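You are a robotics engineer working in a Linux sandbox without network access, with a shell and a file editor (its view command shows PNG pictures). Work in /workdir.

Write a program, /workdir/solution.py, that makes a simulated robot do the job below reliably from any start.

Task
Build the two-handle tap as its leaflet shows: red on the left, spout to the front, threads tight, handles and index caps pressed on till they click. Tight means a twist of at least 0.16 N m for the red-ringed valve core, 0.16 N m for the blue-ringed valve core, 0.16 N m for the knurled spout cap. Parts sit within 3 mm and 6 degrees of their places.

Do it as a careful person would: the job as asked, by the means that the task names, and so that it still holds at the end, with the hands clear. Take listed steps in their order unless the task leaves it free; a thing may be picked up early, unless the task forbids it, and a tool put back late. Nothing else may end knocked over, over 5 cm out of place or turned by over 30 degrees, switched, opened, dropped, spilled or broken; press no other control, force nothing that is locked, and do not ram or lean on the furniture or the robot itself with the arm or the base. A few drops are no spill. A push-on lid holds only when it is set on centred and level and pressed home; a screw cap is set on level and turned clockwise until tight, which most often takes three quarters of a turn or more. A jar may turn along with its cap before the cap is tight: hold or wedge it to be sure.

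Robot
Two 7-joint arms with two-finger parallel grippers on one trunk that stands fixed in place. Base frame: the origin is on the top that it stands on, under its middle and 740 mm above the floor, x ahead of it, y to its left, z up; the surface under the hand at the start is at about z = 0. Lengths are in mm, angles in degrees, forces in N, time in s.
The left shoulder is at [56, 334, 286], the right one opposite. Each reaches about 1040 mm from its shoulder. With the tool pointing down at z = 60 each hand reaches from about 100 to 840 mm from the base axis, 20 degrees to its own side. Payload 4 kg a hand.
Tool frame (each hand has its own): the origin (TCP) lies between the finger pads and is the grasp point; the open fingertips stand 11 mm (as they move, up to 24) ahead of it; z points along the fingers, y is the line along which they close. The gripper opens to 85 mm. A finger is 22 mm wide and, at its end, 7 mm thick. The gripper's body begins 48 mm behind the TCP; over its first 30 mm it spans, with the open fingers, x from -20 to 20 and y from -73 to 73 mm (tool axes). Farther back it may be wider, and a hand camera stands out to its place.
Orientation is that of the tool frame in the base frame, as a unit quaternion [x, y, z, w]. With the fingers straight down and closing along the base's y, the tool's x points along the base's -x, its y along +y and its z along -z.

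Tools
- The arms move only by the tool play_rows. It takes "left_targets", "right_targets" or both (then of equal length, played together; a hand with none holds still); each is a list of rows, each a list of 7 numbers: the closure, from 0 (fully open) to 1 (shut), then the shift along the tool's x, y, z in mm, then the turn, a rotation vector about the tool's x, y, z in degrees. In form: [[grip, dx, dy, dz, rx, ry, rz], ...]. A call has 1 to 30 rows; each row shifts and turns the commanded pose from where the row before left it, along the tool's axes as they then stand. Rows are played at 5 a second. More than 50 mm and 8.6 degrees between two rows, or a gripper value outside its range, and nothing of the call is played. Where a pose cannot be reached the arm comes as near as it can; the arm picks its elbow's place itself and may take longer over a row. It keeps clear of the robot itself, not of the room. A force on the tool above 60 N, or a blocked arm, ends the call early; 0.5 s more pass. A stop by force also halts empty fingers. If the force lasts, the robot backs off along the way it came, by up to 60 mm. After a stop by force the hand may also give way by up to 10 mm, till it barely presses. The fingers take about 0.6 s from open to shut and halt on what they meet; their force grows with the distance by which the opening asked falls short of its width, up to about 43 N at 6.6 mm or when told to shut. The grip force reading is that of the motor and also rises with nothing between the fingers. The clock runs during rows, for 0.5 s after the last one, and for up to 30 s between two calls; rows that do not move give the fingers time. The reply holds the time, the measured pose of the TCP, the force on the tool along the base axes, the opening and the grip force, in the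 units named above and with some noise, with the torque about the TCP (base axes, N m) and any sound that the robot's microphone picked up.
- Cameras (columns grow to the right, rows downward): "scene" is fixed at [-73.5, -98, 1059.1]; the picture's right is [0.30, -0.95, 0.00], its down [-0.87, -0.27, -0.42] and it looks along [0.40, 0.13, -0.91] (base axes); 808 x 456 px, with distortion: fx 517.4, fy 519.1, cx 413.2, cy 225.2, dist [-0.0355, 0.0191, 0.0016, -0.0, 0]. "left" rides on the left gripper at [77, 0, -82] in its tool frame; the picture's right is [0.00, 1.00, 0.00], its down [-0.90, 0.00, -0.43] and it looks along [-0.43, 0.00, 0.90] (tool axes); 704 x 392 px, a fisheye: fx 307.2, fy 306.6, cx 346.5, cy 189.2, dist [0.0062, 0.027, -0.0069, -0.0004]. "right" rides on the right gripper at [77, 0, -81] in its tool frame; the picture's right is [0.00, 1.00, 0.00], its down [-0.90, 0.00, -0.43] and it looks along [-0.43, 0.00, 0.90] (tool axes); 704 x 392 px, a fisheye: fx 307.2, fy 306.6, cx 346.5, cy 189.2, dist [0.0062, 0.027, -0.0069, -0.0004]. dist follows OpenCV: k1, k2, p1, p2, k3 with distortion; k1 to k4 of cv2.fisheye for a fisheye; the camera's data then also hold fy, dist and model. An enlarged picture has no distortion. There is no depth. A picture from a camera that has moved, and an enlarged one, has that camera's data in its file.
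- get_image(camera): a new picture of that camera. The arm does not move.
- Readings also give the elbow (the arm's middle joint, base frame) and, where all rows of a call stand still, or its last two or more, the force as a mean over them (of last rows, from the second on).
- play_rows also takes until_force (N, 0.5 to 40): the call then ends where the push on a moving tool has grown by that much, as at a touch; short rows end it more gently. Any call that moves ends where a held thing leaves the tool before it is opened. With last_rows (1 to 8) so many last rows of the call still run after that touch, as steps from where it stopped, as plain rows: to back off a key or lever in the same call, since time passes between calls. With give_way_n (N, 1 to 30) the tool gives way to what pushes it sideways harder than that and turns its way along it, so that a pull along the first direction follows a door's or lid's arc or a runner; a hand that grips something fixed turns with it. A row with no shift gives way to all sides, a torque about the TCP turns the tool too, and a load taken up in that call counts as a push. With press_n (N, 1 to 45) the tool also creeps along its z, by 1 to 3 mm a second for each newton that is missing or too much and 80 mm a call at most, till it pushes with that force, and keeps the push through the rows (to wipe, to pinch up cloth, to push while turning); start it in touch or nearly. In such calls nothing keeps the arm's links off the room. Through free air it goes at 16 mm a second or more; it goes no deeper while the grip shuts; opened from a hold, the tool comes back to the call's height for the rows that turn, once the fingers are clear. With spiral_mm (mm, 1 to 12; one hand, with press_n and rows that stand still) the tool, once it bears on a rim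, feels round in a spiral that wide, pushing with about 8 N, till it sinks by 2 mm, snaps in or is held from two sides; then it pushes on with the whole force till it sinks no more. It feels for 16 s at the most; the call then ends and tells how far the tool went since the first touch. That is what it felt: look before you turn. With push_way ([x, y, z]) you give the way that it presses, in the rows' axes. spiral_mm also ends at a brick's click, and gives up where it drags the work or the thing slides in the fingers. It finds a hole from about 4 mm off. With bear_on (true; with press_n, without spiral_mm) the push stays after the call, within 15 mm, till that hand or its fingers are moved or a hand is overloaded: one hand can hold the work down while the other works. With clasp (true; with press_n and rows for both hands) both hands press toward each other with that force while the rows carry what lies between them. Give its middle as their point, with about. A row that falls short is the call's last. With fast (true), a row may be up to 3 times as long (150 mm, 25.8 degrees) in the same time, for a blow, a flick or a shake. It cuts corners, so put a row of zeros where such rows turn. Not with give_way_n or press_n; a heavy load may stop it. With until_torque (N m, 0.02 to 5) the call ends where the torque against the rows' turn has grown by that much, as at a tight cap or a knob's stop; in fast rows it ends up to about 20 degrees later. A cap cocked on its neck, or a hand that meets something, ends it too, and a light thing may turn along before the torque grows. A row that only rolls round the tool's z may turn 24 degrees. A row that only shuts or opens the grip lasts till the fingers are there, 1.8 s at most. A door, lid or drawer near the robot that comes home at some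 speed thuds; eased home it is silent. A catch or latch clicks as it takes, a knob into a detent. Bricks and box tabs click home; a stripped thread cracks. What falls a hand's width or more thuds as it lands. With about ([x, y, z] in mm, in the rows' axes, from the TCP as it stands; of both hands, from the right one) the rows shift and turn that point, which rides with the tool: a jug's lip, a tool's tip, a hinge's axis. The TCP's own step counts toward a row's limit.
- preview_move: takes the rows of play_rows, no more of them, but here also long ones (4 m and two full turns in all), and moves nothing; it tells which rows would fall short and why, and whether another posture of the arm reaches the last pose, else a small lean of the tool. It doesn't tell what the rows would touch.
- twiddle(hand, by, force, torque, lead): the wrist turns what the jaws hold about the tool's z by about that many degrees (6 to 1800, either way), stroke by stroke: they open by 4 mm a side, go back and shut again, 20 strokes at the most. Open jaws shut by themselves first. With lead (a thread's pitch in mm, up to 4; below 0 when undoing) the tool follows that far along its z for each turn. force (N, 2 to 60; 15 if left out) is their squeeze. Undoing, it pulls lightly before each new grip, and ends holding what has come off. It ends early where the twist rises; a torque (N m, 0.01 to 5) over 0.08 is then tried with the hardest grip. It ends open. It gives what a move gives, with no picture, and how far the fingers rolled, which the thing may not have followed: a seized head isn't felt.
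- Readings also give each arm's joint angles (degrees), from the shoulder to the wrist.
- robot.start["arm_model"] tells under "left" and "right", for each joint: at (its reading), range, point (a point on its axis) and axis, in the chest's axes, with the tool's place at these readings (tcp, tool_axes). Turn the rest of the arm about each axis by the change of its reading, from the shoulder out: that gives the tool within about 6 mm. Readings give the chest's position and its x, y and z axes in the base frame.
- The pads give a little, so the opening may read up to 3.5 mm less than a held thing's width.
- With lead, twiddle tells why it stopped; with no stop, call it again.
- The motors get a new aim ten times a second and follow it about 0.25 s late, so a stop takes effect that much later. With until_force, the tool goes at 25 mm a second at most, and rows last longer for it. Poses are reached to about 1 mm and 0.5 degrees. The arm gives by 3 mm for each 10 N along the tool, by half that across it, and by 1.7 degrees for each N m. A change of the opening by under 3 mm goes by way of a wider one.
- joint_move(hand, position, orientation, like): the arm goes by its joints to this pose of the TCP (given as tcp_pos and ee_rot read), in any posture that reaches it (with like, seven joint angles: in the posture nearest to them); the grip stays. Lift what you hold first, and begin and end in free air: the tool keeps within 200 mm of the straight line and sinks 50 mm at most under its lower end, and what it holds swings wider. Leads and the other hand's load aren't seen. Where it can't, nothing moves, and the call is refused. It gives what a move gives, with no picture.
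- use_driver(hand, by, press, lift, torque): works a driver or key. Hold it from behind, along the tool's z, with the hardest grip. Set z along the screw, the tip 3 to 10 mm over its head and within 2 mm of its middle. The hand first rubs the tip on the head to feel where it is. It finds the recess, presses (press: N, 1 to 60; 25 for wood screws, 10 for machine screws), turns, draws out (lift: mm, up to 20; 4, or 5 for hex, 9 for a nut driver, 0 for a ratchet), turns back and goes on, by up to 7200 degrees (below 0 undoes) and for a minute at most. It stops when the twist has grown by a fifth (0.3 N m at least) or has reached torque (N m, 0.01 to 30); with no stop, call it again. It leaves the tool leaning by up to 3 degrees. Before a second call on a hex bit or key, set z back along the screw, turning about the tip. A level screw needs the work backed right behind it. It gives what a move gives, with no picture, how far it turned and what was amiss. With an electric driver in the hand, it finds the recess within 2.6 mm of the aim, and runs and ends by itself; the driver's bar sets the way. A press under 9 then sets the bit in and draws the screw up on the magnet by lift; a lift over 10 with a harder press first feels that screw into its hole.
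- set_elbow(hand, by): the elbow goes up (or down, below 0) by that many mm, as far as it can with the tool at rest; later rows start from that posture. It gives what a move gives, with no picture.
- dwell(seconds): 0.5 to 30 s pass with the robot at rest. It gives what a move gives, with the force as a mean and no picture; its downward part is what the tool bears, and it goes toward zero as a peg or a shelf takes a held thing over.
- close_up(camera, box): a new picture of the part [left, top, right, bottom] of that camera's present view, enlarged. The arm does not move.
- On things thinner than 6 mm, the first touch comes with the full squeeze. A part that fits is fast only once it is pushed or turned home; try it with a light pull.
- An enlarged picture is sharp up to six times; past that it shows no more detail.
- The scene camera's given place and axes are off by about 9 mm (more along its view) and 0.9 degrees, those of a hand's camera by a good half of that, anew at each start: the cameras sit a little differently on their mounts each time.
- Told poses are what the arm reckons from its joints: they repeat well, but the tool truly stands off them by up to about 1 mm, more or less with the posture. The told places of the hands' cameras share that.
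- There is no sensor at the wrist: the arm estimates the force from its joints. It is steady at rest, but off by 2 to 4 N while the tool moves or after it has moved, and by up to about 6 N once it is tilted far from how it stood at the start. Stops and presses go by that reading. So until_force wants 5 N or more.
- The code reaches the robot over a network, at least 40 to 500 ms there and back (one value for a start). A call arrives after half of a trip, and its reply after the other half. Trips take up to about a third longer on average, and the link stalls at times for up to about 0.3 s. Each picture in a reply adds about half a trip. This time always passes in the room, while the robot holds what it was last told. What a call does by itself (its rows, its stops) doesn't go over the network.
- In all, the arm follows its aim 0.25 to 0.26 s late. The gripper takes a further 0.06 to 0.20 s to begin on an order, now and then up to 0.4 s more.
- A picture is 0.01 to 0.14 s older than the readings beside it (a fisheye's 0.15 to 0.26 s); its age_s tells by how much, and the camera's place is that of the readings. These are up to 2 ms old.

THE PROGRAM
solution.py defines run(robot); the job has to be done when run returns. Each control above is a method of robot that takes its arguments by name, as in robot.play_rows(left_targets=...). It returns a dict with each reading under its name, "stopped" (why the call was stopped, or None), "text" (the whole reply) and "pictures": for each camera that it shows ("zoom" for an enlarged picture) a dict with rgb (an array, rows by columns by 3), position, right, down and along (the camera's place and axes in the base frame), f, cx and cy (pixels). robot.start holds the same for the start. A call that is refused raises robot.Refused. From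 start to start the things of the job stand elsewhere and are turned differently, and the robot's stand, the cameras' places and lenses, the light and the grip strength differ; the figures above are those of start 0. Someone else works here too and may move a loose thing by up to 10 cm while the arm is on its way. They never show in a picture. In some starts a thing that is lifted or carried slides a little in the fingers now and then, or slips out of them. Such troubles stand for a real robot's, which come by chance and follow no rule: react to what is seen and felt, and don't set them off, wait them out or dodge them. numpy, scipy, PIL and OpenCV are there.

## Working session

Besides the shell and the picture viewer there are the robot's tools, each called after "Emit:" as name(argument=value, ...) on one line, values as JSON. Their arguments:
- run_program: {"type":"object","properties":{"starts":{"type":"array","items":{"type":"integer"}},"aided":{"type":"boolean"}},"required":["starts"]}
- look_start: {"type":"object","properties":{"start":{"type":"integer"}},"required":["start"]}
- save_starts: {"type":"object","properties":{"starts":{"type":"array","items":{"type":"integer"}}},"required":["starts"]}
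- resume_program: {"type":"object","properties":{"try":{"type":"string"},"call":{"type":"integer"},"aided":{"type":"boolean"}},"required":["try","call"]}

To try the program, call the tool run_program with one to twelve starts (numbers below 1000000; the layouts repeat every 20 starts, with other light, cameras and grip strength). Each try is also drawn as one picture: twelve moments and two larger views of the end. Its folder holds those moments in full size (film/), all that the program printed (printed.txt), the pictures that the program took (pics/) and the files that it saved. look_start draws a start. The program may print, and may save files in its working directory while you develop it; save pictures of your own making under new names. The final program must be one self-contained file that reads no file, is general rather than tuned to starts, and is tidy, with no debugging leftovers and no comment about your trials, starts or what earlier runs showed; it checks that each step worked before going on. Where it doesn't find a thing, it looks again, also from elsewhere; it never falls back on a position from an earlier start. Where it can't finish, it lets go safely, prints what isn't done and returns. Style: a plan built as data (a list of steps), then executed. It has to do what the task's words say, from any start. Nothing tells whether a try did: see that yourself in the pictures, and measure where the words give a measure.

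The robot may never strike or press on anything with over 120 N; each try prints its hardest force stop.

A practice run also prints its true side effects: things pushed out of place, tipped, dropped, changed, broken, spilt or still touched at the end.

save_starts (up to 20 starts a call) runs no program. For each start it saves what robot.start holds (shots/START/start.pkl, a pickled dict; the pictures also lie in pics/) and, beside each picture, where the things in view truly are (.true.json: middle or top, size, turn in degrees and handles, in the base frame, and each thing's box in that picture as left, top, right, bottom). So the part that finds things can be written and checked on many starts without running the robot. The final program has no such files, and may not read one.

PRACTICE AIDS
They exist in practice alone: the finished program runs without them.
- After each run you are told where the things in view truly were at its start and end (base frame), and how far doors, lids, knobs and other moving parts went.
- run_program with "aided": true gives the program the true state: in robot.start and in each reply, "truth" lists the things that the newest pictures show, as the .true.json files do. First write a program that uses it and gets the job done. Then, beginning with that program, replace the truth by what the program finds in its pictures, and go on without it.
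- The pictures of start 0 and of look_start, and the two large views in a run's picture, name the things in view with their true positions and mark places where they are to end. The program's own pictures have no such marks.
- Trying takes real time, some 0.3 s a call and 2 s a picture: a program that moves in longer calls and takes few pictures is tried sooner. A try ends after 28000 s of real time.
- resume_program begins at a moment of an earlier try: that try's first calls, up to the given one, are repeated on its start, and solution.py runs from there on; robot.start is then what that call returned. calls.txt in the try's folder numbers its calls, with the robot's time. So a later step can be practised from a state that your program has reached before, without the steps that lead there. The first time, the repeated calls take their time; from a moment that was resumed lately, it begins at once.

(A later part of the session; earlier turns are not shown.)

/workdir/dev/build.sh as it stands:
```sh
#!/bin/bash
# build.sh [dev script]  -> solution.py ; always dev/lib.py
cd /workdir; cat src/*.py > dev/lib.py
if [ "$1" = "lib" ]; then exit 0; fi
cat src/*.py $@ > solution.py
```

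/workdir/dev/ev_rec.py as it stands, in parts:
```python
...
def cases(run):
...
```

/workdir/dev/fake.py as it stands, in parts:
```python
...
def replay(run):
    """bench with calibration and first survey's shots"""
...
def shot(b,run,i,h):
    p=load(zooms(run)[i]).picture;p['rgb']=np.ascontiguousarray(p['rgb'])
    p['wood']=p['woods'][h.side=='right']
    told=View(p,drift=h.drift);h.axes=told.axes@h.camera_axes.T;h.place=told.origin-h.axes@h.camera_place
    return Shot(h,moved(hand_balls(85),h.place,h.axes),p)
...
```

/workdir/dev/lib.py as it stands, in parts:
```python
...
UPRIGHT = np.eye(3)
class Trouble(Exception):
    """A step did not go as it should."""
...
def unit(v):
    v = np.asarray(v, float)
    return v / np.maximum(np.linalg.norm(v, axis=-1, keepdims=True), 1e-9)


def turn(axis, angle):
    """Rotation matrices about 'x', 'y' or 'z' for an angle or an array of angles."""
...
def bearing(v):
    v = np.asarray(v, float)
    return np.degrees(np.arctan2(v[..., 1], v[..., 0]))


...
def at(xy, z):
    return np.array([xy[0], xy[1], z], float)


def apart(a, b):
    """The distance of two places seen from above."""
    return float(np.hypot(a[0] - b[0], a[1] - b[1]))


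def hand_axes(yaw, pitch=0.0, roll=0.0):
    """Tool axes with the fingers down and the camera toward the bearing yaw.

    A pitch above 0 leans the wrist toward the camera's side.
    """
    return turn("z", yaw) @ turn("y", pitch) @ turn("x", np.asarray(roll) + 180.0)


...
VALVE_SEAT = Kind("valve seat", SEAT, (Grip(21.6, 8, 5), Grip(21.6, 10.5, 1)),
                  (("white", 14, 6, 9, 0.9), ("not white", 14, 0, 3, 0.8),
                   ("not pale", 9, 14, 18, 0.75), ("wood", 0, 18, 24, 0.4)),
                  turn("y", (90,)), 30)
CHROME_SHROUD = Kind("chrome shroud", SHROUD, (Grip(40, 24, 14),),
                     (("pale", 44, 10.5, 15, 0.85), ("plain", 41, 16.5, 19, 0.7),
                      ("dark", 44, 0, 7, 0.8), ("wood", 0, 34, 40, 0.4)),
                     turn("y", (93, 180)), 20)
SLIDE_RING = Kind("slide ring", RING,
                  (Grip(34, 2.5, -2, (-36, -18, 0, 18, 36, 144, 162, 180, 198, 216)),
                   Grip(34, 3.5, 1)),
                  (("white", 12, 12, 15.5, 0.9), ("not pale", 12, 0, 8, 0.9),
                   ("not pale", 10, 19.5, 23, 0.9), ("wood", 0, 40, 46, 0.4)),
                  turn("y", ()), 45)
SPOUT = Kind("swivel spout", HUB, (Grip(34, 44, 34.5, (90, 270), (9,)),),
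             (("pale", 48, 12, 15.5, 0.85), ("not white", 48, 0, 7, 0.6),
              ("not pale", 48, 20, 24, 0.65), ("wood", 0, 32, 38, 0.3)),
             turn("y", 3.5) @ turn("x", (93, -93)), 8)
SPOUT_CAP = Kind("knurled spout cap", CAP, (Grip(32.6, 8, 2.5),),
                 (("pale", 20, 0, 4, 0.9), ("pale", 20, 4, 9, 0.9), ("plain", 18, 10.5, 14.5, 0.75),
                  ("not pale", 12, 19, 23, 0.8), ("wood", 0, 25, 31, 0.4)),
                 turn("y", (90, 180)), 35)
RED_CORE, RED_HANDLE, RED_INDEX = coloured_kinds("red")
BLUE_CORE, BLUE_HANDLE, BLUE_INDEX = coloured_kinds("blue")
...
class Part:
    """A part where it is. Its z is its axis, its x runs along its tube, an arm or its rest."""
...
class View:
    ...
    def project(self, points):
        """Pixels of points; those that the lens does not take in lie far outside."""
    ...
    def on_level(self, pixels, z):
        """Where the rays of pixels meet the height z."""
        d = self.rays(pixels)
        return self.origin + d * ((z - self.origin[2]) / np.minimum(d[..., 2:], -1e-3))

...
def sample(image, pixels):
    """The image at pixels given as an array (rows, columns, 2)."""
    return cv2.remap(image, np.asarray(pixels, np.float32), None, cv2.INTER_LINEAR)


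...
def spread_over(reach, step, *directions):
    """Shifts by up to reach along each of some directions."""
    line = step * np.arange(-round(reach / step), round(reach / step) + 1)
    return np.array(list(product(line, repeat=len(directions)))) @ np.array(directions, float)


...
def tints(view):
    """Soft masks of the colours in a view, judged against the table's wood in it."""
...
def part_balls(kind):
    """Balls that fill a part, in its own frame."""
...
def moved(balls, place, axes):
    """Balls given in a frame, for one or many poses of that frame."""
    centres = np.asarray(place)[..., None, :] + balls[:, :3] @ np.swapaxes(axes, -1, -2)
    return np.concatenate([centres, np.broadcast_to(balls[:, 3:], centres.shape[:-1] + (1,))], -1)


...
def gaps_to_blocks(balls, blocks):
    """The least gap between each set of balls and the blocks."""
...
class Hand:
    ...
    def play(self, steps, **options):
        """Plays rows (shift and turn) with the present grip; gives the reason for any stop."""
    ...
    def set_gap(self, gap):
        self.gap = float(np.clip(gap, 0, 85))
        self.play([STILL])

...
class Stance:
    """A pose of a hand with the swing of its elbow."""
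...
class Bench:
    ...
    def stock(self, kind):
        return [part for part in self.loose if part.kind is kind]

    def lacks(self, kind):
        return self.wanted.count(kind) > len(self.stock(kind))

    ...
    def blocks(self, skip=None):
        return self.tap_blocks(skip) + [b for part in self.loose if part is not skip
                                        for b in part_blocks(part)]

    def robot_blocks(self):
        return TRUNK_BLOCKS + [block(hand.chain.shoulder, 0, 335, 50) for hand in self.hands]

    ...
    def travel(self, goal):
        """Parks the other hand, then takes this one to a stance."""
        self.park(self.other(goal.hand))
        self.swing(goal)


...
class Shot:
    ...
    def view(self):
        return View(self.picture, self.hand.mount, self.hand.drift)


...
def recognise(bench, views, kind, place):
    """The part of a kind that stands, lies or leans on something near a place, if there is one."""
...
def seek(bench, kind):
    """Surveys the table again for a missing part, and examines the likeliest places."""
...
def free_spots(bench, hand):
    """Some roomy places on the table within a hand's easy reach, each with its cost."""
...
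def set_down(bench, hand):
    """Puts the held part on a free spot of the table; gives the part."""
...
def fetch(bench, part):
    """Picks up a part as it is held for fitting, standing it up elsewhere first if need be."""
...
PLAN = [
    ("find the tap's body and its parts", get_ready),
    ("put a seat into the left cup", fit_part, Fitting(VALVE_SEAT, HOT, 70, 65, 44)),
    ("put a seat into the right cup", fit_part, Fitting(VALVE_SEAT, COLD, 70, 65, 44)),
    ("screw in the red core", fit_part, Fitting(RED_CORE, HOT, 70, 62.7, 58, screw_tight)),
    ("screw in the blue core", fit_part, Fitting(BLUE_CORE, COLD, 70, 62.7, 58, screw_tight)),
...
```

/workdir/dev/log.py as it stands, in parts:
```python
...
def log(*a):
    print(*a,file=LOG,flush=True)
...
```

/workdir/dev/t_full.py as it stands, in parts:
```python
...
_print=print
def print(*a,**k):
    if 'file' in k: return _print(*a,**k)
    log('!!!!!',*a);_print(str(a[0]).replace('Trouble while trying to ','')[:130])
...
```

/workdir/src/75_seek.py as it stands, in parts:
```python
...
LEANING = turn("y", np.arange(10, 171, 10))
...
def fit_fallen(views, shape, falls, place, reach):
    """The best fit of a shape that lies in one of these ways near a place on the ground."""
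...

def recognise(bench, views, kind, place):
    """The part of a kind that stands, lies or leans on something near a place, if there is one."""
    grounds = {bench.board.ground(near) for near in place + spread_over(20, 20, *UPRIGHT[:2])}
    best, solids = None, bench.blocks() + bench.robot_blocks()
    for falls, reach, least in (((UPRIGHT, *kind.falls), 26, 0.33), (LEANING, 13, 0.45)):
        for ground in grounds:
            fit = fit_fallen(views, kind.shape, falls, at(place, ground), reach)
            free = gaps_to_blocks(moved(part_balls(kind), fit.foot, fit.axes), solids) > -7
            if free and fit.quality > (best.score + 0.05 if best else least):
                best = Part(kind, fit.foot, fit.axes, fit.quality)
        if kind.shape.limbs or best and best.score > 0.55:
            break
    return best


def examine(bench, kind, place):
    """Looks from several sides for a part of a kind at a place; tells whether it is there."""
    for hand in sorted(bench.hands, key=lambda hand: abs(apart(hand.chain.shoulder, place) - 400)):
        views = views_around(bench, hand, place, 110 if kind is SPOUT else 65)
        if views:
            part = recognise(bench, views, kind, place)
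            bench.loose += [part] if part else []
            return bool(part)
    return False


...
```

```bash
cd /workdir; for s in 0 13; do echo == $s; grep -n -B5 -A4 "left the tool" runs/034_start$s/log.txt | cut -c1-170 | head -14; done; grep -B3 -m2 "out of reach" runs/034_start17/log.txt | cut -c1-230
```

```text
== 0
== 13
123-  #117 cu r > pic33
124-  #118 rows r 7x[0.4,0,0.1,4.3] until_force=9 > t271 p[346.4,-467.2,26.4] F[-1.5,-0.5,1.4] T0.22 o50.0
125-  #119 rows r 1x[1.0,0,0,0] > t272 p[346.5,-467.2,26.6] F[-2.1,0.7,2.9] T0.28 o31.1
126-  #120 rows r 6x[1.0,0,0,-18.7] > t274 p[346.4,-467.4,139.6] F[0.2,0.7,-0.3] T-0.05 o31.4 heard: thud
127-   MOVED blue-ringed cross handle -> [349.0, -473.0, 40.0] yaw -33.0 tilt 45
128:  #121 rows r 3x[1.0,0,0,19.0] > t276 p[344.9,-466.4,121.4] F[-1.2,1.1,1.0] T0.21 o0.0 stopped in row 3: the held thing left the tool; the commanded pose is now the m
129-   MOVED blue-ringed cross handle -> [430.0, -489.0, 12.0] yaw -168.0 tilt 0
130:T the right hand did not arrive: stopped in row 3 (right hand): the held thing left the tool; the commanded pose is now the measured one
131-  #122 dwell r seconds=0.5 > t277 p[345.9,-467.1,122.3] F[-1.8,-0.4,0.8] T-0.01 o0.0
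132-  #123 rows r 1x[1.0,-0.1,0,-18.4] > t278 p[345.6,-467.3,140.9] F[-0.7,-1.0,-0.5] T0.16 o0.0
133-  #124 rows r 1x[0,0,0,0] > t279 p[345.7,-467.3,140.4] F[-0.1,0.1,0.7] T0.01 o84.7
134-  #125 rows l 1x[0.3,0,0,0] > t282 p[495.1,237.1,649.8] F[-0.1,-1.1,-0.5] T0.07 o58.5
--
140-  #131 cu l > pic35
  #84 rows l 1x[1.0,0,0,0] > t186 p[240.8,-339.0,28.2] F[0.7,-1.1,1.5] T-0.4 o20.7
  #85 rows l 6x[1.0,0,0,-18.6] > t188 p[241.0,-338.5,139.4] F[-0.5,-0.8,-1.1] T-0.15 o20.7
  #86 rows l 3x[1.0,0,0,18.4] > t189 p[240.9,-338.7,85.5] F[-1.3,-0.3,0.6] T-0.14 o20.7
  #87 rows l 4x[1.0,11.4,9.7,0] > t190 p[220.1,-380.2,84.8] F[0.9,-0.6,-0.5] T-0.2 o20.7 left hand out of reach, approached as far as the arm can: row 4 (row 4: joint 4 at its end (1 is at the shoulder); short by 13.0 mm and 0.0 d
  #88 rows l 1x[1.0,10.5,7.8,-0.2] > t192 p[218.4,-382.0,84.4] F[0.8,-1.2,-1.0] T-0.19 o20.7 left hand out of reach, approached as far as the arm can: row 1 (row 1: joint 4 at its end (1 is at the shoulder); short by 11.0 mm and 0
```

```bash
cd /workdir; cat runs/034_start0/falls.txt runs/034_start13/falls.txt | cut -c1-120 | grep index; grep -h "MOVED blue index" runs/034_start0/log.txt runs/034_start13/log.txt | head; grep -h -c Traceback runs/034_*/log.txt | tr '\n' ' '; grep -h -A12 Traceback runs/034_start13/log.txt | grep Error | head -3; grep -n "^T " runs/034_start13/log.txt runs/034_start0/log.txt| cut -c1-140 | head -6
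```

```text
["blue index cap", 56, 20, 146, 180, [253.0, -510.0, 88.0], [280.0, -655.0, -732.0]]
   MOVED blue index cap -> [407.0, -700.0, -666.0] yaw -173.0 tilt 148
   MOVED blue index cap -> [416.0, -983.0, -730.0] yaw 56.0 tilt 90
   MOVED blue index cap -> [365.0, -1059.0, -730.0] yaw -124.0 tilt 90
   MOVED blue index cap -> [359.0, -1067.0, -730.0] yaw -124.0 tilt 90
   MOVED blue index cap -> [278.0, -638.0, -652.0] yaw 77.0 tilt 75
   MOVED blue index cap -> [280.0, -655.0, -732.0] yaw -63.0 tilt 180
0 0 0 0 0 0 0 runs/034_start13/log.txt:130:T the right hand did not arrive: stopped in row 3 (right hand): the held thing left the tool; the commanded pos
runs/034_start13/log.txt:147:T the left hand did not arrive: stopped in row 3 (left hand): the held thing left the tool; the commanded pose 
runs/034_start0/log.txt:64:T the valve seat is not where it was
runs/034_start0/log.txt:100:T the left hand did not arrive: out of reach
runs/034_start0/log.txt:110:T the left hand did not arrive: out of reach
runs/034_start0/log.txt:114:T the left hand did not arrive: out of reach
```

```bash
cd /workdir; cat dev/ev_rec.py
```

```text
import sys,time,json,re,glob; sys.path.insert(0,'/workdir/dev')
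from fake import *
from multiprocessing import Pool
STEPS={s[0]:s[2] for s in PLAN if len(s)>2}
def cases(run):
    out=[];step=None;pics=[];done=[]
    for l in open(f'/workdir/runs/{run}/log.txt'):
        if l.startswith('====='):
            if step and step not in done: done.append(step)
            step=STEPS.get(re.sub(r' cpu\d+\s*','',l)[6:])
        m=re.search(r' cu (.) > pic(\d+)',l)
        if m: pics.append((int(m[2]),m[1]))
        if l.startswith('   fit_fallen') and not(out and out[-1][2]==pics[-3:]): out.append((run,PLAN.index(next(s for s in PLAN if len(s)>2 and s[2] is step)),pics[-3:]))
    return out
def one(c):
    run,k,pics=c;b,shots,s=replay(run);f=PLAN[k][2]
    b.fitted=[Part(s[2].kind,b.board.place(s[2].station,s[2].home),turn('z',b.board.yaw+s[2].yaws[0])) for s in PLAN[1:k]]
    h=b.hands[pics[0][1]=='r'];V=[shot(b,run,i,h).view for i,_ in pics]
    place=np.mean([v.on_level(v.size/2,20) for v in V],0)
    T=[json.loads(l) for l in open(f'/workdir/runs/{run}/truths.txt')][pics[-1][0]][2]
    T=[t for t in T if t['name']==f.kind.name and apart(t['centre'],place)<45 and t['centre'][2]<60]
    t=time.time();p=recognise(b,V,f.kind,place)
    return f"{run[9:]}:{pics[-1][0]} {f.kind.name[-9:]} {p and (p.middle.round().astype(int).tolist(),round(p.tilt),round(p.score,2))} T{[(list(map(int,t['centre'])),t['tilt']) for t in T]} {time.time()-t:.0f}s".replace('np.float64','').replace(', ',',')
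if __name__=='__main__':
    C=sum((cases(os.path.basename(r)) for a in sys.argv[1:] for r in sorted(glob.glob(f'/workdir/runs/{a}*'))),[])
    print(len(C),flush=True)
    for l in Pool(2).imap(one,C): print(l,flush=True)
```

```bash
cd /workdir; cat > dev/ev_stuff.py <<'E'
from ev_rec import *
def stuff_share(view, part):
    middles = moved(part_balls(part.kind), part.foot, part.axes)[:, :3]
    return sample(tints(view)[part.kind.stuff], view.project(middles)).mean()
def one(c):
    run,k,pics=c;b,shots,s=replay(run);f=PLAN[k][2]
    b.fitted=[Part(s[2].kind,b.board.place(s[2].station,s[2].home),turn('z',b.board.yaw+s[2].yaws[0])) for s in PLAN[1:k]]
    h=b.hands[pics[0][1]=='r'];V=[shot(b,run,i,h).view for i,_ in pics]
    place=np.mean([v.on_level(v.size/2,20) for v in V],0)
    T=[json.loads(l) for l in open(f'/workdir/runs/{run}/truths.txt')][pics[-1][0]][2]
    T=[t for t in T if t['name']==f.kind.name and apart(t['centre'],place)<(90 if f.kind is SPOUT else 45) and t['centre'][2]<60]
    p=recognise(b,V,f.kind,place)
    return f.kind.name[-9:],f"{run[9:]}:{pics[-1][0]}"+(f"[t{p.tilt:.0f} q{p.score:.2f} "+'/'.join('%.0f'%(100*stuff_share(v,p)) for v in V)+']' if p else '[none]')+('' if bool(T)==bool(p) else 'FP!' if p else 'MISS!')
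if __name__=='__main__':
    import collections
    C=sum((cases(os.path.basename(r)) for a in sys.argv[1:] for r in sorted(glob.glob(f'/workdir/runs/{a}*'))),[])
    R=collections.defaultdict(list)
    for k,l in Pool(3).imap(one,C): R[k].append(l)
    for k,v in R.items(): print(k,':',*v)
E
cd dev; nproc; (timeout 570 python ev_stuff.py 028 029 031 2>&1 | tail -12 | cut -c1-900)
```

```text
2
"""

The above exception was the direct cause of the following exception:

Traceback (most recent call last):
  File "/workdir/dev/ev_stuff.py", line 18, in <module>
    for k,l in Pool(3).imap(one,C): R[k].append(l)
               ~~~~~~~~~~~~^^^^^^^
cv2.error: OpenCV(4.12.0) /io/opencv/modules/imgproc/src/imgwarp.cpp:1821: error: (-215:Assertion failed) ((map1.type() == CV_32FC2 || map1.type() == CV_16SC2) && map2.empty()) || (map1.type() == CV_32FC1 && map2.type() == CV_32FC1) in function 'remap'
```

```bash
cd /workdir; sed -n '/^def sample/,/^$/p' src/*.py; sed -i 's/part.axes)\[:, :3\]/part.axes)[None, :, :3]/' dev/ev_stuff.py; cd dev; (timeout 570 python ev_stuff.py 028 029 031 2>&1 | tail -12 | cut -c1-900)
```

```text
def sample(image, pixels):
    """The image at pixels given as an array (rows, columns, 2)."""
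    return cv2.remap(image, np.asarray(pixels, np.float32), None, cv2.INTER_LINEAR)
```

```bash
cd /workdir/dev; export OMP_NUM_THREADS=1 OPENBLAS_NUM_THREADS=1; sed -i 's/Pool(3)/Pool(2)/' ev_stuff.py; python ev_stuff.py 028 029 031 > stuff.txt 2>&1; cut -c1-900 stuff.txt | tail -14
```

```text
me shroud : 1010:75[t93 q0.71 76/78/75] 1019:76[t93 q0.61 79/89/83] 1000:92[none] 1000:95[none] 1000:118[none] 1000:121[none] 1000:145[t93 q0.68 80/93/78] 1000:151[t93 q0.75 75/80/72] 1009:116[t93 q0.76 75/84/76] 1009:150[t93 q0.66 86/73/89] 1018:166[t93 q0.73 80/78/78] 1018:200[t93 q0.56 81/80/75] 1001:172[t93 q0.73 77/75/85] 1001:198[none] 1001:201[t93 q0.74 79/72/74]
alve core : 1077:82[t90 q0.74 78/88/88] 1000:61[t118 q0.66 95/92/100] 1009:85[t0 q0.83 46/46/46]FP! 1012:109[t118 q0.68 96/90/100] 1012:136[t90 q0.73 70/92/96] 1012:142[t68 q0.66 65/69/91] 1018:129[t118 q0.62 92/96/100] 1018:135[t68 q0.59 61/71/97] 1063:109[t90 q0.69 87/69/97] 1001:78[t90 q0.67 96/90/70] 1001:83[t68 q0.72 68/60/90] 1001:107[t90 q0.69 79/85/96] 1001:137[t118 q0.70 91/88/100] 1001:142[t68 q0.67 58/68/95]
spout cap : 1000:196[t90 q0.58 74/62/60] 1015:252[t10 q0.69 94/94/100] 1018:451[t180 q0.71 88/100/100] 1018:457[t90 q0.55 62/70/73] 1018:484[t180 q0.71 100/93/88] 1018:490[t90 q0.48 69/69/65] 1018:537[none] 1018:540[none] 1018:543[none] 1018:546[t90 q0.45 75/72/62]
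ss handle : 1000:230[t180 q0.78 69/69/71] 1001:412[none] 1001:415[none] 1001:418[none] 1001:440[none] 1001:443[none] 1001:446[none] 1001:449[none] 1001:452[none] 1001:474[none] 1001:477[none] 1001:480[none] 1001:483[none] 1001:486[none] 1001:489[none] 1001:511[none] 1001:514[none] 1001:517[none] 1001:520[none] 1001:523[none] 1001:526[none] 1001:529[none] 1001:551[none] 1001:554[none] 1001:557[none] 1001:560[none] 1001:563[none] 1001:566[none] 1001:569[none] 1001:572[none] 1001:594[none] 1001:597[none] 1001:600[none] 1001:603[none] 1001:606[none] 1001:609[none] 1001:612[none] 1001:615[none] 1001:637[none] 1001:640[none] 1001:643[none] 1001:646[none] 1001:649[none] 1001:652[none] 1001:655[none] 1001:658[none] 1001:661[none] 1001:664[none] 1001:686[none] 1001:689[none] 1001:692[none]
index cap : 1005:254[t180 q0.81 100/100/100] 1005:260[t180 q0.78 100/100/100] 1005:266[t180 q0.81 100/100/100] 1005:272[t180 q0.85 100/100/100] 1005:278[t180 q0.86 100/100/100] 1005:284[t180 q0.82 100/100/100] 1005:290[t180 q0.83 100/100/100] 1005:296[t180 q0.84 100/100/100] 1005:302[t90 q0.68 100/91/96] 1009:226[t180 q0.88 100/100/100] 1009:234[t180 q0.84 100/95/100] 1009:240[t90 q0.73 100/100/100] 1009:276[t180 q0.85 100/100/100] 1009:282[t180 q0.88 100/100/100] 1009:288[t180 q0.87 100/100/100] 1009:294[t90 q0.72 100/100/100] 1012:300[t180 q0.82 100/100/100] 1012:306[t180 q0.85 100/97/74] 1012:312[t90 q0.71 99/100/97] 1015:315[t90 q0.73 86/100/97] 1015:373[t90 q0.77 100/100/100] 1018:594[t90 q0.71 100/100/100] 1018:625[t160 q0.73 100/86/100] 1018:628[none] 1018:650[t160 q0.72 100/85/100] 1018:675[t160 q0.68 100/84/100] 1018:678[none] 1018:700[t150 q0.61 100/84/100] 1018:703[none] 1018:
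vel spout : 1012:226[t93 q0.56 92/90/97] 1018:255[t93 q0.43 92/96/98] 1018:258[t93 q0.41 92/93/97] 1018:261[none]MISS! 1018:264[none] 1018:286[t93 q0.41 92/96/98] 1018:309[t93 q0.46 92/95/99] 1018:332[t93 q0.39 92/95/98] 1018:335[t93 q0.43 91/91/99] 1018:337[none] 1018:340[none] 1018:362[t93 q0.42 92/96/98] 1018:365[t93 q0.43 92/93/97] 1018:371[t93 q0.47 96/92/92] 1018:413[t93 q0.47 97/92/92] 1018:416[t93 q0.43 96/90/90] 1001:327[t93 q0.53 91/93/99] 1001:332[t93 q0.47 90/93/94]
alve seat : 1015:95[none] 1015:98[none] 1015:101[t0 q0.88 100/100/100] 1018:72[t0 q0.90 100/100/100] 1063:49[t90 q0.87 100/94/100]
lide ring : 1015:169[none] 1015:172[none] 1015:175[t0 q0.87 100/100/100] 1001:256[t90 q0.57 100/87/100]
```

```bash
cd /workdir; python - <<'E'
import sys; sys.path.insert(0,'dev')
p='src/75_seek.py';s=open(p).read()
old=s[s.index('def recognise('):s.index('def examine(')]
new='''def stuff_share(view, part):
    """How much of a part has the tint that it should have however it lies."""
    middles = moved(part_balls(part.kind), part.foot, part.axes)[None, :, :3]
    return sample(tints(view)[part.kind.stuff], view.project(middles)).mean()


def recognise(bench, views, kind, place):
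    """The part of a kind that stands, lies or leans on something near a place, if there is one."""
    grounds = {bench.board.ground(near) for near in place + spread_over(20, 20, *UPRIGHT[:2])}
    best, solids = None, bench.blocks() + bench.robot_blocks()
    for falls, reach, least in (((UPRIGHT, *kind.falls), 26, 0.33), (LEANING, 13, 0.45)):
        for ground in grounds:
            fit = fit_fallen(views, kind.shape, falls, at(place, ground), reach)
            part = Part(kind, fit.foot, fit.axes, fit.quality)
            if (part.score > (best.score + 0.05 if best else least)
                    and gaps_to_blocks(moved(part_balls(kind), fit.foot, fit.axes), solids) > -7
                    and np.mean([stuff_share(view, part) for view in views]) > 0.3):
                best = part
        if kind.shape.limbs or best and best.score > 0.55:
            break
    return best


'''
open(p,'w').write(s.replace(old,new))
E
for s in 1005 1009 1012; do echo == $s; awk '/===== press in/{on=1} on' runs/029_start$s/log.txt | grep -E "choose_grasp|MOVED|set_down|until_force=7 |SLID|!!!!" | awk '{ if ($1=="choose_grasp") {g=$0} else { if (g) print g; g=""; print } }' | sed -E 's/ cpu.*//; s/(red|blue) index cap//; s/ F\[.*\] T[-0-9.]*//; s/ +/ /g' | cut -c1-105 | head -$([ $s = 1005 ] && echo 26 || echo 15); done
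```

```text
== 1005
 choose_grasp left [304.3,399.7,31.5] yaw12 pitch-0 sw0 cost3 gap38 pinch[-7.0,0,19.5]
 #633 rows l 5x[1.0,0,0,2.0] until_force=7 > t1588 p[305.2,121.6,150.3] o0.0
 choose_grasp left [176.6,-280.0,27.0] yaw-36 pitch15 sw0 cost55 gap38 pinch[0,0,15.5]
 #652 rows l 28x[1.0,0.9,0,3.9] until_force=7 > t1631 p[208.1,-170.9,27.8] o20.0
 MOVED -> [205.0, -170.0, 8.0] yaw -41.0 tilt 0
 set_down [204.4,-169.7,0] yaw16 tilt0 s1.00
 choose_grasp left [204.8,-170.1,31.5] yaw-32 pitch-0 sw0 cost-16 gap38 pinch[0,0,19.5]
!!!!! Trouble while trying to press in the : DROP
 MOVED -> [255.0, -149.0, 8.0] yaw 34.0 tilt 180
 choose_grasp left [244.8,-148.2,26.2] yaw168 pitch44 sw0 cost219 gap38 pinch[5.0,0,19.8]
 SLID [ 5. -0. 19.6] tilt -4 exp [ 7.5 0.1 13. ]
 #714 rows l 29x[1.0,-0.8,0,3.8] until_force=7 > t1745 p[222.3,-168.5,28.8] o19.6
 MOVED -> [238.0, -185.0, 8.0] yaw 180.0 tilt 180
 set_down [238.6,-185.0,17.0] yaw-176 tilt180 s0.71
 choose_grasp right [242.2,-194.5,26.2] yaw-67 pitch44 sw0 cost216 gap38 pinch[5.0,0,19.8]
 #736 rows r 29x[1.0,-0.8,0,3.8] until_force=7 > t1812 p[361.6,-189.6,29.0] o20.0 stopped in row 29: TOUC
 MOVED -> [385.0, -195.0, 8.0] yaw -134.0 tilt 180
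 set_down [385.1,-195.6,17.0] yaw180 tilt180 s0.65
 choose_grasp right [386.0,-185.2,26.2] yaw85 pitch44 sw0 cost216 gap38 pinch[5.0,0,19.8]
 #757 rows r 29x[1.0,-0.8,0,3.8] until_force=7 > t1865 p[364.4,-193.2,28.4] o20.0
 MOVED -> [366.0, -169.0, 8.0] yaw -142.0 tilt 180
 set_down [366.1,-168.9,17.0] yaw-180 tilt180 s0.59
 choose_grasp right [368.7,-158.7,26.2] yaw76 pitch44 sw0 cost216 gap38 pinch[5.0,0,19.8]
 #778 rows r 29x[1.0,-0.8,0,3.8] until_force=7 > t1926 p[364.1,-193.1,28.9] o20.0 stopped in row 29: TOUC
 set_down [365.8,-169.1,17.0] yaw-178 tilt180 s0.60
 choose_grasp right [369.0,-159.0,26.2] yaw75 pitch44 sw0 cost216 gap38 pinch[5.0,0,19.8]
== 1009
 choose_grasp right [264.5,216.7,31.5] yaw84 pitch-0 sw0 cost-14 gap38 pinch[0,0,19.5]
!!!!! Trouble while trying to press in the : DROP
 MOVED -> [138.0, 227.0, 8.0] yaw -54.0 tilt 180
 choose_grasp right [147.3,224.6,26.2] yaw-12 pitch44 sw0 cost220 gap38 pinch[5.0,0,19.8]
 #675 rows r 29x[1.0,-0.8,0,3.8] until_force=7 > t1708 p[193.3,158.6,27.6] o20.1
 MOVED -> [210.0, 175.0, 8.0] yaw -2.0 tilt 180
 set_down [210.3,175.3,17.0] yaw179 tilt180 s0.85
 choose_grasp left [217.1,183.8,26.2] yaw44 pitch44 sw0 cost216 gap38 pinch[5.0,0,19.8]
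!!!!! Trouble while trying to press in the : the red index cap has moved
 choose_grasp left [219.1,176.8,26.2] yaw7 pitch44 sw0 cost216 gap38 pinch[5.0,0,19.8]
 #705 rows l 29x[1.0,-1.2,0,3.7] until_force=7 > t1784 p[352.9,177.3,27.2] o19.5
 MOVED -> [368.0, 202.0, 8.0] yaw 51.0 tilt 180
 set_down [367.2,202.8,17.0] yaw-178 tilt180 s0.69
 choose_grasp left [373.9,209.0,26.2] yaw44 pitch44 sw0 cost216 gap38 pinch[5.0,0,19.8]
 #726 rows l 29x[1.0,-1.6,0,3.6] until_force=7 > t1850 p[377.1,203.7,26.5] o19.5
== 1012
 choose_grasp left [274.9,382.7,27.0] yaw73 pitch15 sw0 cost50 gap38 pinch[0,0,15.5]
 #793 rows l 29x[1.0,0.9,0,3.8] until_force=7 > t2065 p[360.8,431.2,27.5] o19.6 stopped in row 29: TOUCH
 MOVED -> [365.0, 431.0, 8.0] yaw 133.0 tilt 0
 set_down [365.1,429.6,0] yaw94 tilt0 s1.00
 choose_grasp left [364.2,430.3,31.5] yaw76 pitch-0 sw0 cost-18 gap38 pinch[0,0,19.5]
!!!!! Trouble while trying to press in the : DROP
 MOVED -> [294.0, 332.0, 8.0] yaw -17.0 tilt 180
 choose_grasp right [288.5,324.1,26.2] yaw-135 pitch44 sw0 cost225 gap38 pinch[5.0,0,19.8]
 #857 rows r 29x[1.0,-1.2,0,3.7] until_force=7 > t2187 p[163.4,146.6,29.1] o19.6 stopped in row 29: TOUCH
 MOVED -> [177.0, 171.0, 8.0] yaw 177.0 tilt 180
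 set_down [178.1,170.6,17.0] yaw-180 tilt180 s0.70
 choose_grasp left [185.3,176.1,26.2] yaw29 pitch44 sw0 cost216 gap38 pinch[5.0,0,19.8]
 #880 rows l 29x[1.0,-1.2,0,3.7] until_force=7 > t2250 p[184.5,-146.8,27.0] o20.0
 MOVED -> [188.0, -175.0, 8.0] yaw 67.0 tilt 180
 set_down [187.1,-174.7,17.0] yaw180 tilt180 s0.64
```

```bash
cd /workdir; cat > dev/t_right.py <<'E'
def toss(bench,kind):
    if kind not in DONE:
        if bench.lacks(kind): seek(bench,kind)
        hand=fetch(bench,bench.stock(kind)[0]);DONE.add(kind)
        spot=next(free_spots(bench,hand))[0]
        bench.travel(Stance(hand,at(spot,170),hand_axes(bearing(spot-hand.chain.shoulder))))
        d=unit(at(at((330,0),0)-spot,0)+(1,1,0))*16
        log('   DROP',kind.name,'u0',hand.place)
        hand.gap=hand.opening+4;hand.play([[*d@hand.aim_axes,0,6,0]]*2);hand.set_gap(0)
        raise Trouble('DROP')
    if bench.lacks(kind):
        if bench.vain_searches>1: bench.vain_searches=0;bench.wanted.remove(kind);log('!!!!! LOST');return
        seek(bench,kind)
    hand=fetch(bench,bench.stock(kind)[0]);log('!!!!! READY');set_down(bench,hand)
DONE=set()
PLAN[1:]=[(k.name,toss,k) for k in (RED_INDEX,BLUE_INDEX,SPOUT_CAP)]
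KINDS=[VALVE_SEAT]*2+[CHROME_SHROUD]*2+[RED_CORE,BLUE_CORE,SLIDE_RING,SPOUT,SPOUT_CAP,RED_HANDLE,BLUE_HANDLE,RED_INDEX,BLUE_INDEX]
_B=Bench
class Bench(_B):
    def __init__(s,r,k): _B.__init__(s,r,KINDS)
def print(*a,**k):
    if 'file' in k: return _print(*a,**k)
    log('!!!!!',*a)
E
dev/build.sh dev/log.py dev/t_full.py dev/t_right.py; python -c "import solution; print([p[0] for p in solution.PLAN])"
```

```text
["find the tap's body and its parts", 'red index cap', 'blue index cap', 'knurled spout cap']
```

Emit:
run_program(starts=[1003,1005,1011,1016], aided=true)

```text
start 1003: the program ran to its end; ended at 319 s after 128 calls; force stops 0; side effects: none; picture: runs/035_start1003/film.png
truly, at the start (base frame, mm): valve seat middle [276.0, 136.0, 7.0], turned 125.0 degrees; chrome shroud middle [361.0, 258.0, 22.0], turned 109.0 degrees; valve seat middle [129.0, -120.0, 7.0], turned 147.0 degrees; chrome shroud middle [351.0, 34.0, 22.0], turned 85.0 degrees; slide ring middle [258.0, 213.0, 10.0], turned -94.0 degrees; swivel spout middle [364.0, -303.0, 40.0], turned 11.0 degrees; red-ringed valve core middle [161.0, 91.0, 23.0], turned 6.0 degrees; red-ringed cross handle middle [154.0, 221.0, 12.0], turned -59.0 degrees; red index cap middle [305.0, 336.0, 8.0], turned 85.0 degrees; blue-ringed valve core middle [474.0, -320.0, 23.0], turned 56.0 degrees; blue-ringed cross handle middle [221.0, -303.0, 12.0], turned 23.0 degrees; blue index cap middle [287.0, -435.0, 8.0], turned 79.0 degrees; knurled spout cap middle [444.0, 267.0, 10.0], turned -133.0 degrees; two-handle tap leaflet middle [524.0, -50.0, 133.0], turned -90.0 degrees; ring rest middle [258.0, 213.0, 4.0], turned -94.0 degrees
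truly, at the end (base frame, mm): valve seat middle [276.0, 136.0, 7.0], turned 125.0 degrees; chrome shroud middle [361.0, 258.0, 22.0], turned 109.0 degrees; valve seat middle [129.0, -120.0, 7.0], turned 147.0 degrees; chrome shroud middle [351.0, 34.0, 22.0], turned 85.0 degrees; slide ring middle [258.0, 213.0, 10.0], turned -94.0 degrees; swivel spout middle [364.0, -303.0, 40.0], turned 11.0 degrees; red-ringed valve core middle [161.0, 91.0, 23.0], turned 6.0 degrees; red-ringed cross handle middle [154.0, 221.0, 12.0], turned -59.0 degrees; red index cap middle [-102.0, 405.0, 8.0], turned 3.0 degrees; blue-ringed valve core middle [474.0, -320.0, 23.0], turned 56.0 degrees; blue-ringed cross handle middle [221.0, -303.0, 12.0], turned 23.0 degrees; blue index cap middle [287.0, -435.0, 8.0], turned 79.0 degrees; knurled spout cap middle [444.0, 267.0, 10.0], turned -133.0 degrees

start 1005: the program ran to its end; ended at 780 s after 327 calls; force stops 0; side effects: none; picture: runs/035_start1005/film.png
truly, at the start (base frame, mm): valve seat middle [508.0, 336.0, 7.0], turned 144.0 degrees; chrome shroud middle [173.0, 99.0, 22.0], turned 107.0 degrees; valve seat middle [294.0, -136.0, 7.0], turned -137.0 degrees; chrome shroud middle [416.0, 184.0, 22.0], turned 130.0 degrees; slide ring middle [406.0, 296.0, 10.0], turned -111.0 degrees; swivel spout middle [393.0, -256.0, 40.0], turned 3.0 degrees; red-ringed valve core middle [317.0, 285.0, 23.0], turned -11.0 degrees; red-ringed cross handle middle [380.0, 402.0, 12.0], turned -117.0 degrees; red index cap middle [297.0, 398.0, 8.0], turned 95.0 degrees; blue-ringed valve core middle [7.0, -200.0, 23.0], turned -150.0 degrees; blue-ringed cross handle middle [219.0, -188.0,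 12.0], turned 25.0 degrees; blue index cap middle [173.0, -277.0, 8.0], turned -57.0 degrees; knurled spout cap middle [464.0, 419.0, 10.0], turned 93.0 degrees; two-handle tap leaflet middle [574.0, 50.0, 133.0], turned -90.0 degrees; ring rest middle [406.0, 296.0, 4.0], turned -111.0 degrees
truly, at the end (base frame, mm): valve seat middle [508.0, 336.0, 7.0], turned 144.0 degrees; chrome shroud middle [173.0, 99.0, 22.0], turned 107.0 degrees; valve seat middle [294.0, -136.0, 7.0], turned -137.0 degrees; chrome shroud middle [416.0, 184.0, 22.0], turned 130.0 degrees; slide ring middle [406.0, 296.0, 10.0], turned -111.0 degrees; swivel spout middle [393.0, -256.0, 40.0], turned 3.0 degrees; red-ringed valve core middle [317.0, 285.0, 23.0], turned -11.0 degrees; red-ringed cross handle middle [380.0, 402.0, 12.0], turned -117.0 degrees; red index cap middle [125.0, -150.0, 8.0], turned 121.0 degrees; blue-ringed valve core middle [7.0, -200.0, 23.0], turned -150.0 degrees; blue-ringed cross handle middle [219.0, -188.0, 12.0], turned 25.0 degrees; blue index cap middle [185.0, -90.0, 8.0], turned -147.0 degrees; knurled spout cap middle [485.0, 430.0, 10.0], turned 142.0 degrees

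start 1011: the program ran to its end; ended at 316 s after 129 calls; force stops 0; side effects: none; picture: runs/035_start1011/film.png
truly, at the start (base frame, mm): valve seat middle [283.0, 290.0, 7.0], turned -165.0 degrees; chrome shroud middle [282.0, 217.0, 22.0], turned -102.0 degrees; valve seat middle [189.0, -400.0, 7.0], turned 126.0 degrees; chrome shroud middle [242.0, -235.0, 22.0], turned 9.0 degrees; slide ring middle [402.0, 166.0, 10.0], turned -86.0 degrees; swivel spout middle [381.0, -296.0, 40.0], turned -4.0 degrees; red-ringed valve core middle [170.0, 390.0, 23.0], turned 61.0 degrees; red-ringed cross handle middle [185.0, 173.0, 12.0], turned 0.0 degrees; red index cap middle [166.0, 252.0, 8.0], turned -110.0 degrees; blue-ringed valve core middle [156.0, -217.0, 23.0], turned -93.0 degrees; blue-ringed cross handle middle [265.0, -317.0, 12.0], turned -118.0 degrees; blue index cap middle [196.0, -458.0, 8.0], turned -129.0 degrees; knurled spout cap middle [297.0, 150.0, 10.0], turned -76.0 degrees; two-handle tap leaflet middle [554.0, -120.0, 133.0], turned -90.0 degrees; ring rest middle [402.0, 166.0, 4.0], turned -86.0 degrees
truly, at the end (base frame, mm): valve seat middle [283.0, 290.0, 7.0], turned -165.0 degrees; chrome shroud middle [282.0, 217.0, 22.0], turned -102.0 degrees; valve seat middle [189.0, -400.0, 7.0], turned 126.0 degrees; chrome shroud middle [242.0, -235.0, 22.0], turned 9.0 degrees; slide ring middle [402.0, 166.0, 10.0], turned -86.0 degrees; swivel spout middle [381.0, -296.0, 40.0], turned -4.0 degrees; red-ringed valve core middle [170.0, 390.0, 23.0], turned 61.0 degrees; red-ringed cross handle middle [185.0, 173.0, 12.0], turned 0.0 degrees; red index cap middle [-65.0, 97.0, 8.0], turned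 -27.0 degrees; blue-ringed valve core middle [156.0, -217.0, 23.0], turned -93.0 degrees; blue-ringed cross handle middle [265.0, -317.0, 12.0], turned -118.0 degrees; blue index cap middle [196.0, -458.0, 8.0], turned -129.0 degrees; knurled spout cap middle [297.0, 150.0, 10.0], turned -76.0 degrees

start 1016: the program ran to its end; ended at 919 s after 346 calls; force stops 0; side effects: none; picture: runs/035_start1016/film.png
truly, at the start (base frame, mm): valve seat middle [239.0, 106.0, 7.0], turned 38.0 degrees; chrome shroud middle [219.0, -56.0, 22.0], turned 155.0 degrees; valve seat middle [201.0, -298.0, 7.0], turned -50.0 degrees; chrome shroud middle [144.0, 54.0, 22.0], turned 75.0 degrees; slide ring middle [437.0, 212.0, 10.0], turned -92.0 degrees; swivel spout middle [434.0, -189.0, 40.0], turned -5.0 degrees; red-ringed valve core middle [191.0, 305.0, 23.0], turned -116.0 degrees; red-ringed cross handle middle [288.0, 223.0, 12.0], turned -64.0 degrees; red index cap middle [256.0, 306.0, 8.0], turned -90.0 degrees; blue-ringed valve core middle [335.0, -398.0, 23.0], turned -15.0 degrees; blue-ringed cross handle middle [292.0, -179.0, 12.0], turned -38.0 degrees; blue index cap middle [386.0, -313.0, 8.0], turned -17.0 degrees; knurled spout cap middle [423.0, 295.0, 10.0], turned -43.0 degrees; ring rest middle [437.0, 212.0, 4.0], turned -92.0 degrees; two-handle tap leaflet middle [596.0, -18.0, 133.0], turned -91.0 degrees
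truly, at the end (base frame, mm): valve seat middle [239.0, 106.0, 7.0], turned 38.0 degrees; chrome shroud middle [219.0, -56.0, 22.0], turned 155.0 degrees; valve seat middle [201.0, -298.0, 7.0], turned -50.0 degrees; chrome shroud middle [144.0, 54.0, 22.0], turned 75.0 degrees; slide ring middle [437.0, 212.0, 10.0], turned -92.0 degrees; swivel spout middle [434.0, -189.0, 40.0], turned -5.0 degrees; red-ringed valve core middle [191.0, 305.0, 23.0], turned -116.0 degrees; red-ringed cross handle middle [288.0, 223.0, 12.0], turned -64.0 degrees; red index cap middle [495.0, 379.0, 8.0], turned -62.0 degrees; blue-ringed valve core middle [335.0, -398.0, 23.0], turned -15.0 degrees; blue-ringed cross handle middle [292.0, -179.0, 12.0], turned -38.0 degrees; blue index cap middle [375.0, 380.0, 8.0], turned 105.0 degrees; knurled spout cap middle [175.0, -160.0, 10.0], turned -107.0 degrees
```

```bash
cd /workdir; dev/build.sh; for s in 1003 1011 1005 1016; do echo "== $s"; grep -E "MOVED|!!!!|DROP |Error|set_down" runs/035_start$s/log.txt | sed -E 's/ cpu.*//; s/(red|blue) index cap/ix/g; s/knurled spout cap/cap/g; s/Trouble while trying to//; s/\.0//g; s/yaw \S+//; s/ +/ /g; s/!!!!!/!/' | cut -c1-70 | tr '\n' '|' | cut -c1-1300; echo; done
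```

```text
== 1003
 DROP ix u0 [-24.9 169.3 169.4]|! ix: DROP| MOVED ix -> [-102, 405, 8] tilt 180|! ix: the left hand has no clear way|! ix: the left hand has no clear way|! ix: the left hand has no clear way|! ix: the left hand has no clear way|! ix: the left hand has no clear way|! ix: the left hand has no clear way|! ix: the left hand has no clear way|! ix: the left hand has no clear way|! ix: the left hand has no clear way|! Not done: ix; ix; cap|

== 1011
 MOVED ix -> [184, 70, 8] tilt 0| set_down ix [184.9,70.2,0] yaw-16 tilt0 s10| DROP ix u0 [185.2 70.1 170.1]|! ix: DROP| MOVED ix -> [-65, 97, 8] tilt 0|! ix: the left hand has no clear way|! ix: the left hand has no clear way|! ix: the left hand has no clear way|! ix: the left hand has no clear way|! ix: the left hand has no clear way|! ix: the left hand has no clear way|! ix: the left hand has no clear way|! ix: the left hand has no clear way|! ix: the left hand has no clear way|! Not done: ix; ix; cap|

== 1005
 DROP ix u0 [544.8 450. 170. ]|! ix: DROP| MOVED ix -> [643, 513, 10] tilt 90|! ix: the ix is not where it was| MOVED ix -> [186, -90, 8] tilt 0| set_down ix [185.2,-89.7,0] yaw140 tilt0 s10|! READY| MOVED ix -> [125, -150, 8] tilt 0| set_down ix [125.2,-150.2,0] yaw132 tilt0 s10| MOVED ix -> [184, -90, 8] tilt 0| set_down ix [184.3,-89.7,0] yaw34 tilt0 s10| DROP ix u0 [184.8 -90.2 170.1]|! ix: DROP| MOVED ix -> [196, -124, 8] tilt 180| MOVED ix -> [178, -92, 10] tilt 90| set_down ix [186.3,-89.1,9.8] yaw-160 tilt90 s0.73| set_down ix [185.6,-90.7,0] yaw160 tilt0 s10| MOVED ix -> [187, -89, 8] tilt 0|! READY| set_down ix [185.2,-90.5,0] yaw168 tilt0 s10| DROP cap u0 [484.6 430.1 170.1]|! cap: DROP| MOVED cap -> [483, 424, 10] tilt 0|! READY| MOVED cap -> [485, 430, 10] tilt 0| set_down cap [484.9,430.3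,0] yaw8 tilt0 s10|! The tap is built.|

== 1016
 DROP ix u0 [155.6 160. 170. ]|! ix: DROP| MOVED ix -> [182, 248, 10] tilt 58| MOVED ix -> [159, 159, 10] tilt 90| set_down ix [163.3,167.5,9.8] yaw-119 tilt90 s0.72| MOVED ix -> [496, 380, 8] tilt 0| set_down ix [496,380.6,0] yaw80 tilt0 s10|! READY| set_down ix [495.6,380.2,0] yaw72 tilt0 s10| DROP ix u0 [155.5 160.2 169.5]|! ix: DROP| MOVED ix -> [170, 80, 10] tilt 90|! ix: the ix has moved|! ix: the ix is not where it was| MOVED ix -> [164, 158, 10] tilt 90| set_down ix [155.2,160.3,9.8] yaw-10 tilt90 s0.70| MOVED ix -> [594, 360, 8] tilt 0| set_down ix [594.3,360,0] yaw20 tilt0 s10|! READY| MOVED ix -> [375, 380, 8] tilt 0| set_down ix [374.6,379.8,0] yaw24 tilt0 s10| DROP cap u0 [ 175. -160.1 170.5]|! cap: DROP| MOVED cap -> [179, -159, 10] tilt 0|! READY| MOVED cap -> [175, -160, 10] tilt 0| set_down cap [175.1,-160.1,0] yaw-2 tilt0 s10|! The tap is built.|
```

```bash
cd /workdir; for s in 1003 1011; do echo "== $s"; grep -B13 -m1 "no clear way" runs/035_start$s/log.txt | sed -E 's/ F\[.*\] T[-0-9.]*//' | cut -c1-150; tail -7 runs/035_start$s/log.txt | sed -E 's/ F\[.*\] T[-0-9.]*//' | cut -c1-150; done
```

```text
== 1003
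  #101 jm r > t242 p[4.7,156.2,169.2] o85.0 q[94,25,-3,103,1,40,3]
  #102 jm r > t251 p[-106.3,288.1,279.6] o85.0 q[99,53,-24,31,20,98,148]
  #103 cu r > pic44
  #104 jm r > t252 p[-106.3,288.1,279.7] o85.0 q[99,53,-24,31,20,98,148]
  #105 cu r > pic45
  #106 jm r > t253 p[-106.3,288.1,279.7] o85.0 q[99,53,-24,31,20,98,148]
  #107 cu r > pic46
   fit_fallen [-101.8,404.8,17.0] yaw-180 tilt180.0 q0.83 cpu2.9
   choose_grasp left [-107.8,396.6,26.2] yaw-126 pitch44 sw0 cost218 gap38 pinch[5.0,0,19.8] cpu1.0
  #108 rows l 1x[0.6,0,0,0] > t258 p[495.4,237.3,649.8] o38.5
  #109 jm r > t267 p[5.7,157.5,169.5] o85.0 q[93,25,-4,103,2,40,2]
  #110 jm r > t269 p[104.3,89.9,239.7] o85.0 q[79,12,-2,108,-4,48,20]
  #111 jm r > t273 p[495.6,-238.4,649.6] o85.0 q[15,8,5,38,-1,104,1]
!!!!! Trouble while trying to red index cap: the left hand has no clear way
  #126 rows l 1x[0,0,0,0] > t314 p[495.4,237.3,649.8] o85.0
   choose_grasp left [-107.8,396.6,26.2] yaw-126 pitch44 sw0 cost218 gap38 pinch[5.0,0,19.8] cpu1.1
  #127 rows l 1x[0.6,0,0,0] > t316 p[495.4,237.3,649.8] o38.2
!!!!! Trouble while trying to red index cap: the left hand has no clear way
===== take the hands away cpu138
  #128 rows l 1x[0,0,0,0] > t318 p[495.4,237.3,649.8] o85.3
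!!!!! Not done: red index cap; blue index cap; knurled spout cap
== 1011
  #101 cu l > pic39
  #102 cu r > pic40
  #103 cu r > pic41
  #104 jm l > t231 p[359.4,320.4,400.0] o85.3 q[9,-2,8,92,0,91,0]
  #105 jm r > t233 p[359.3,-319.9,400.3] o85.3 q[6,-2,4,92,0,91,0]
  #106 cu l > pic42
  #107 cu l > pic43
  #108 cu r > pic44
  #109 cu r > pic45
   take_stock blue index cap [197.0,-456.0,0] yaw0 tilt0 s1.01; slide ring [402.3,166.7,7.0] yaw6 tilt0 s1.00; red-ringed valve core [170.4,390.5,0] y
   choose_grasp left [-64.3,98.3,31.5] yaw140 pitch-0 sw0 cost1 gap38 pinch[0,0,19.5] cpu1.0
  #110 rows l 1x[0.6,0,0,0] > t266 p[359.4,319.8,400.2] o38.4
  #111 jm r > t269 p[495.4,-237.0,649.7] o85.3 q[12,8,0,38,0,103,0]
!!!!! Trouble while trying to red index cap: the left hand has no clear way
   choose_grasp left [-64.3,98.3,31.5] yaw140 pitch-0 sw0 cost1 gap38 pinch[0,0,19.5] cpu1.5
  #127 rows l 1x[0.6,0,0,0] > t310 p[359.2,319.5,399.8] o37.6
!!!!! Trouble while trying to red index cap: the left hand has no clear way
===== take the hands away cpu138
  #128 rows l 1x[0,0,0,0] > t312 p[359.2,319.5,399.7] o85.3
  #129 jm l > t316 p[495.2,237.5,649.7] o85.3 q[14,9,4,38,-1,104,0]
!!!!! Not done: red index cap; blue index cap; knurled spout cap
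```

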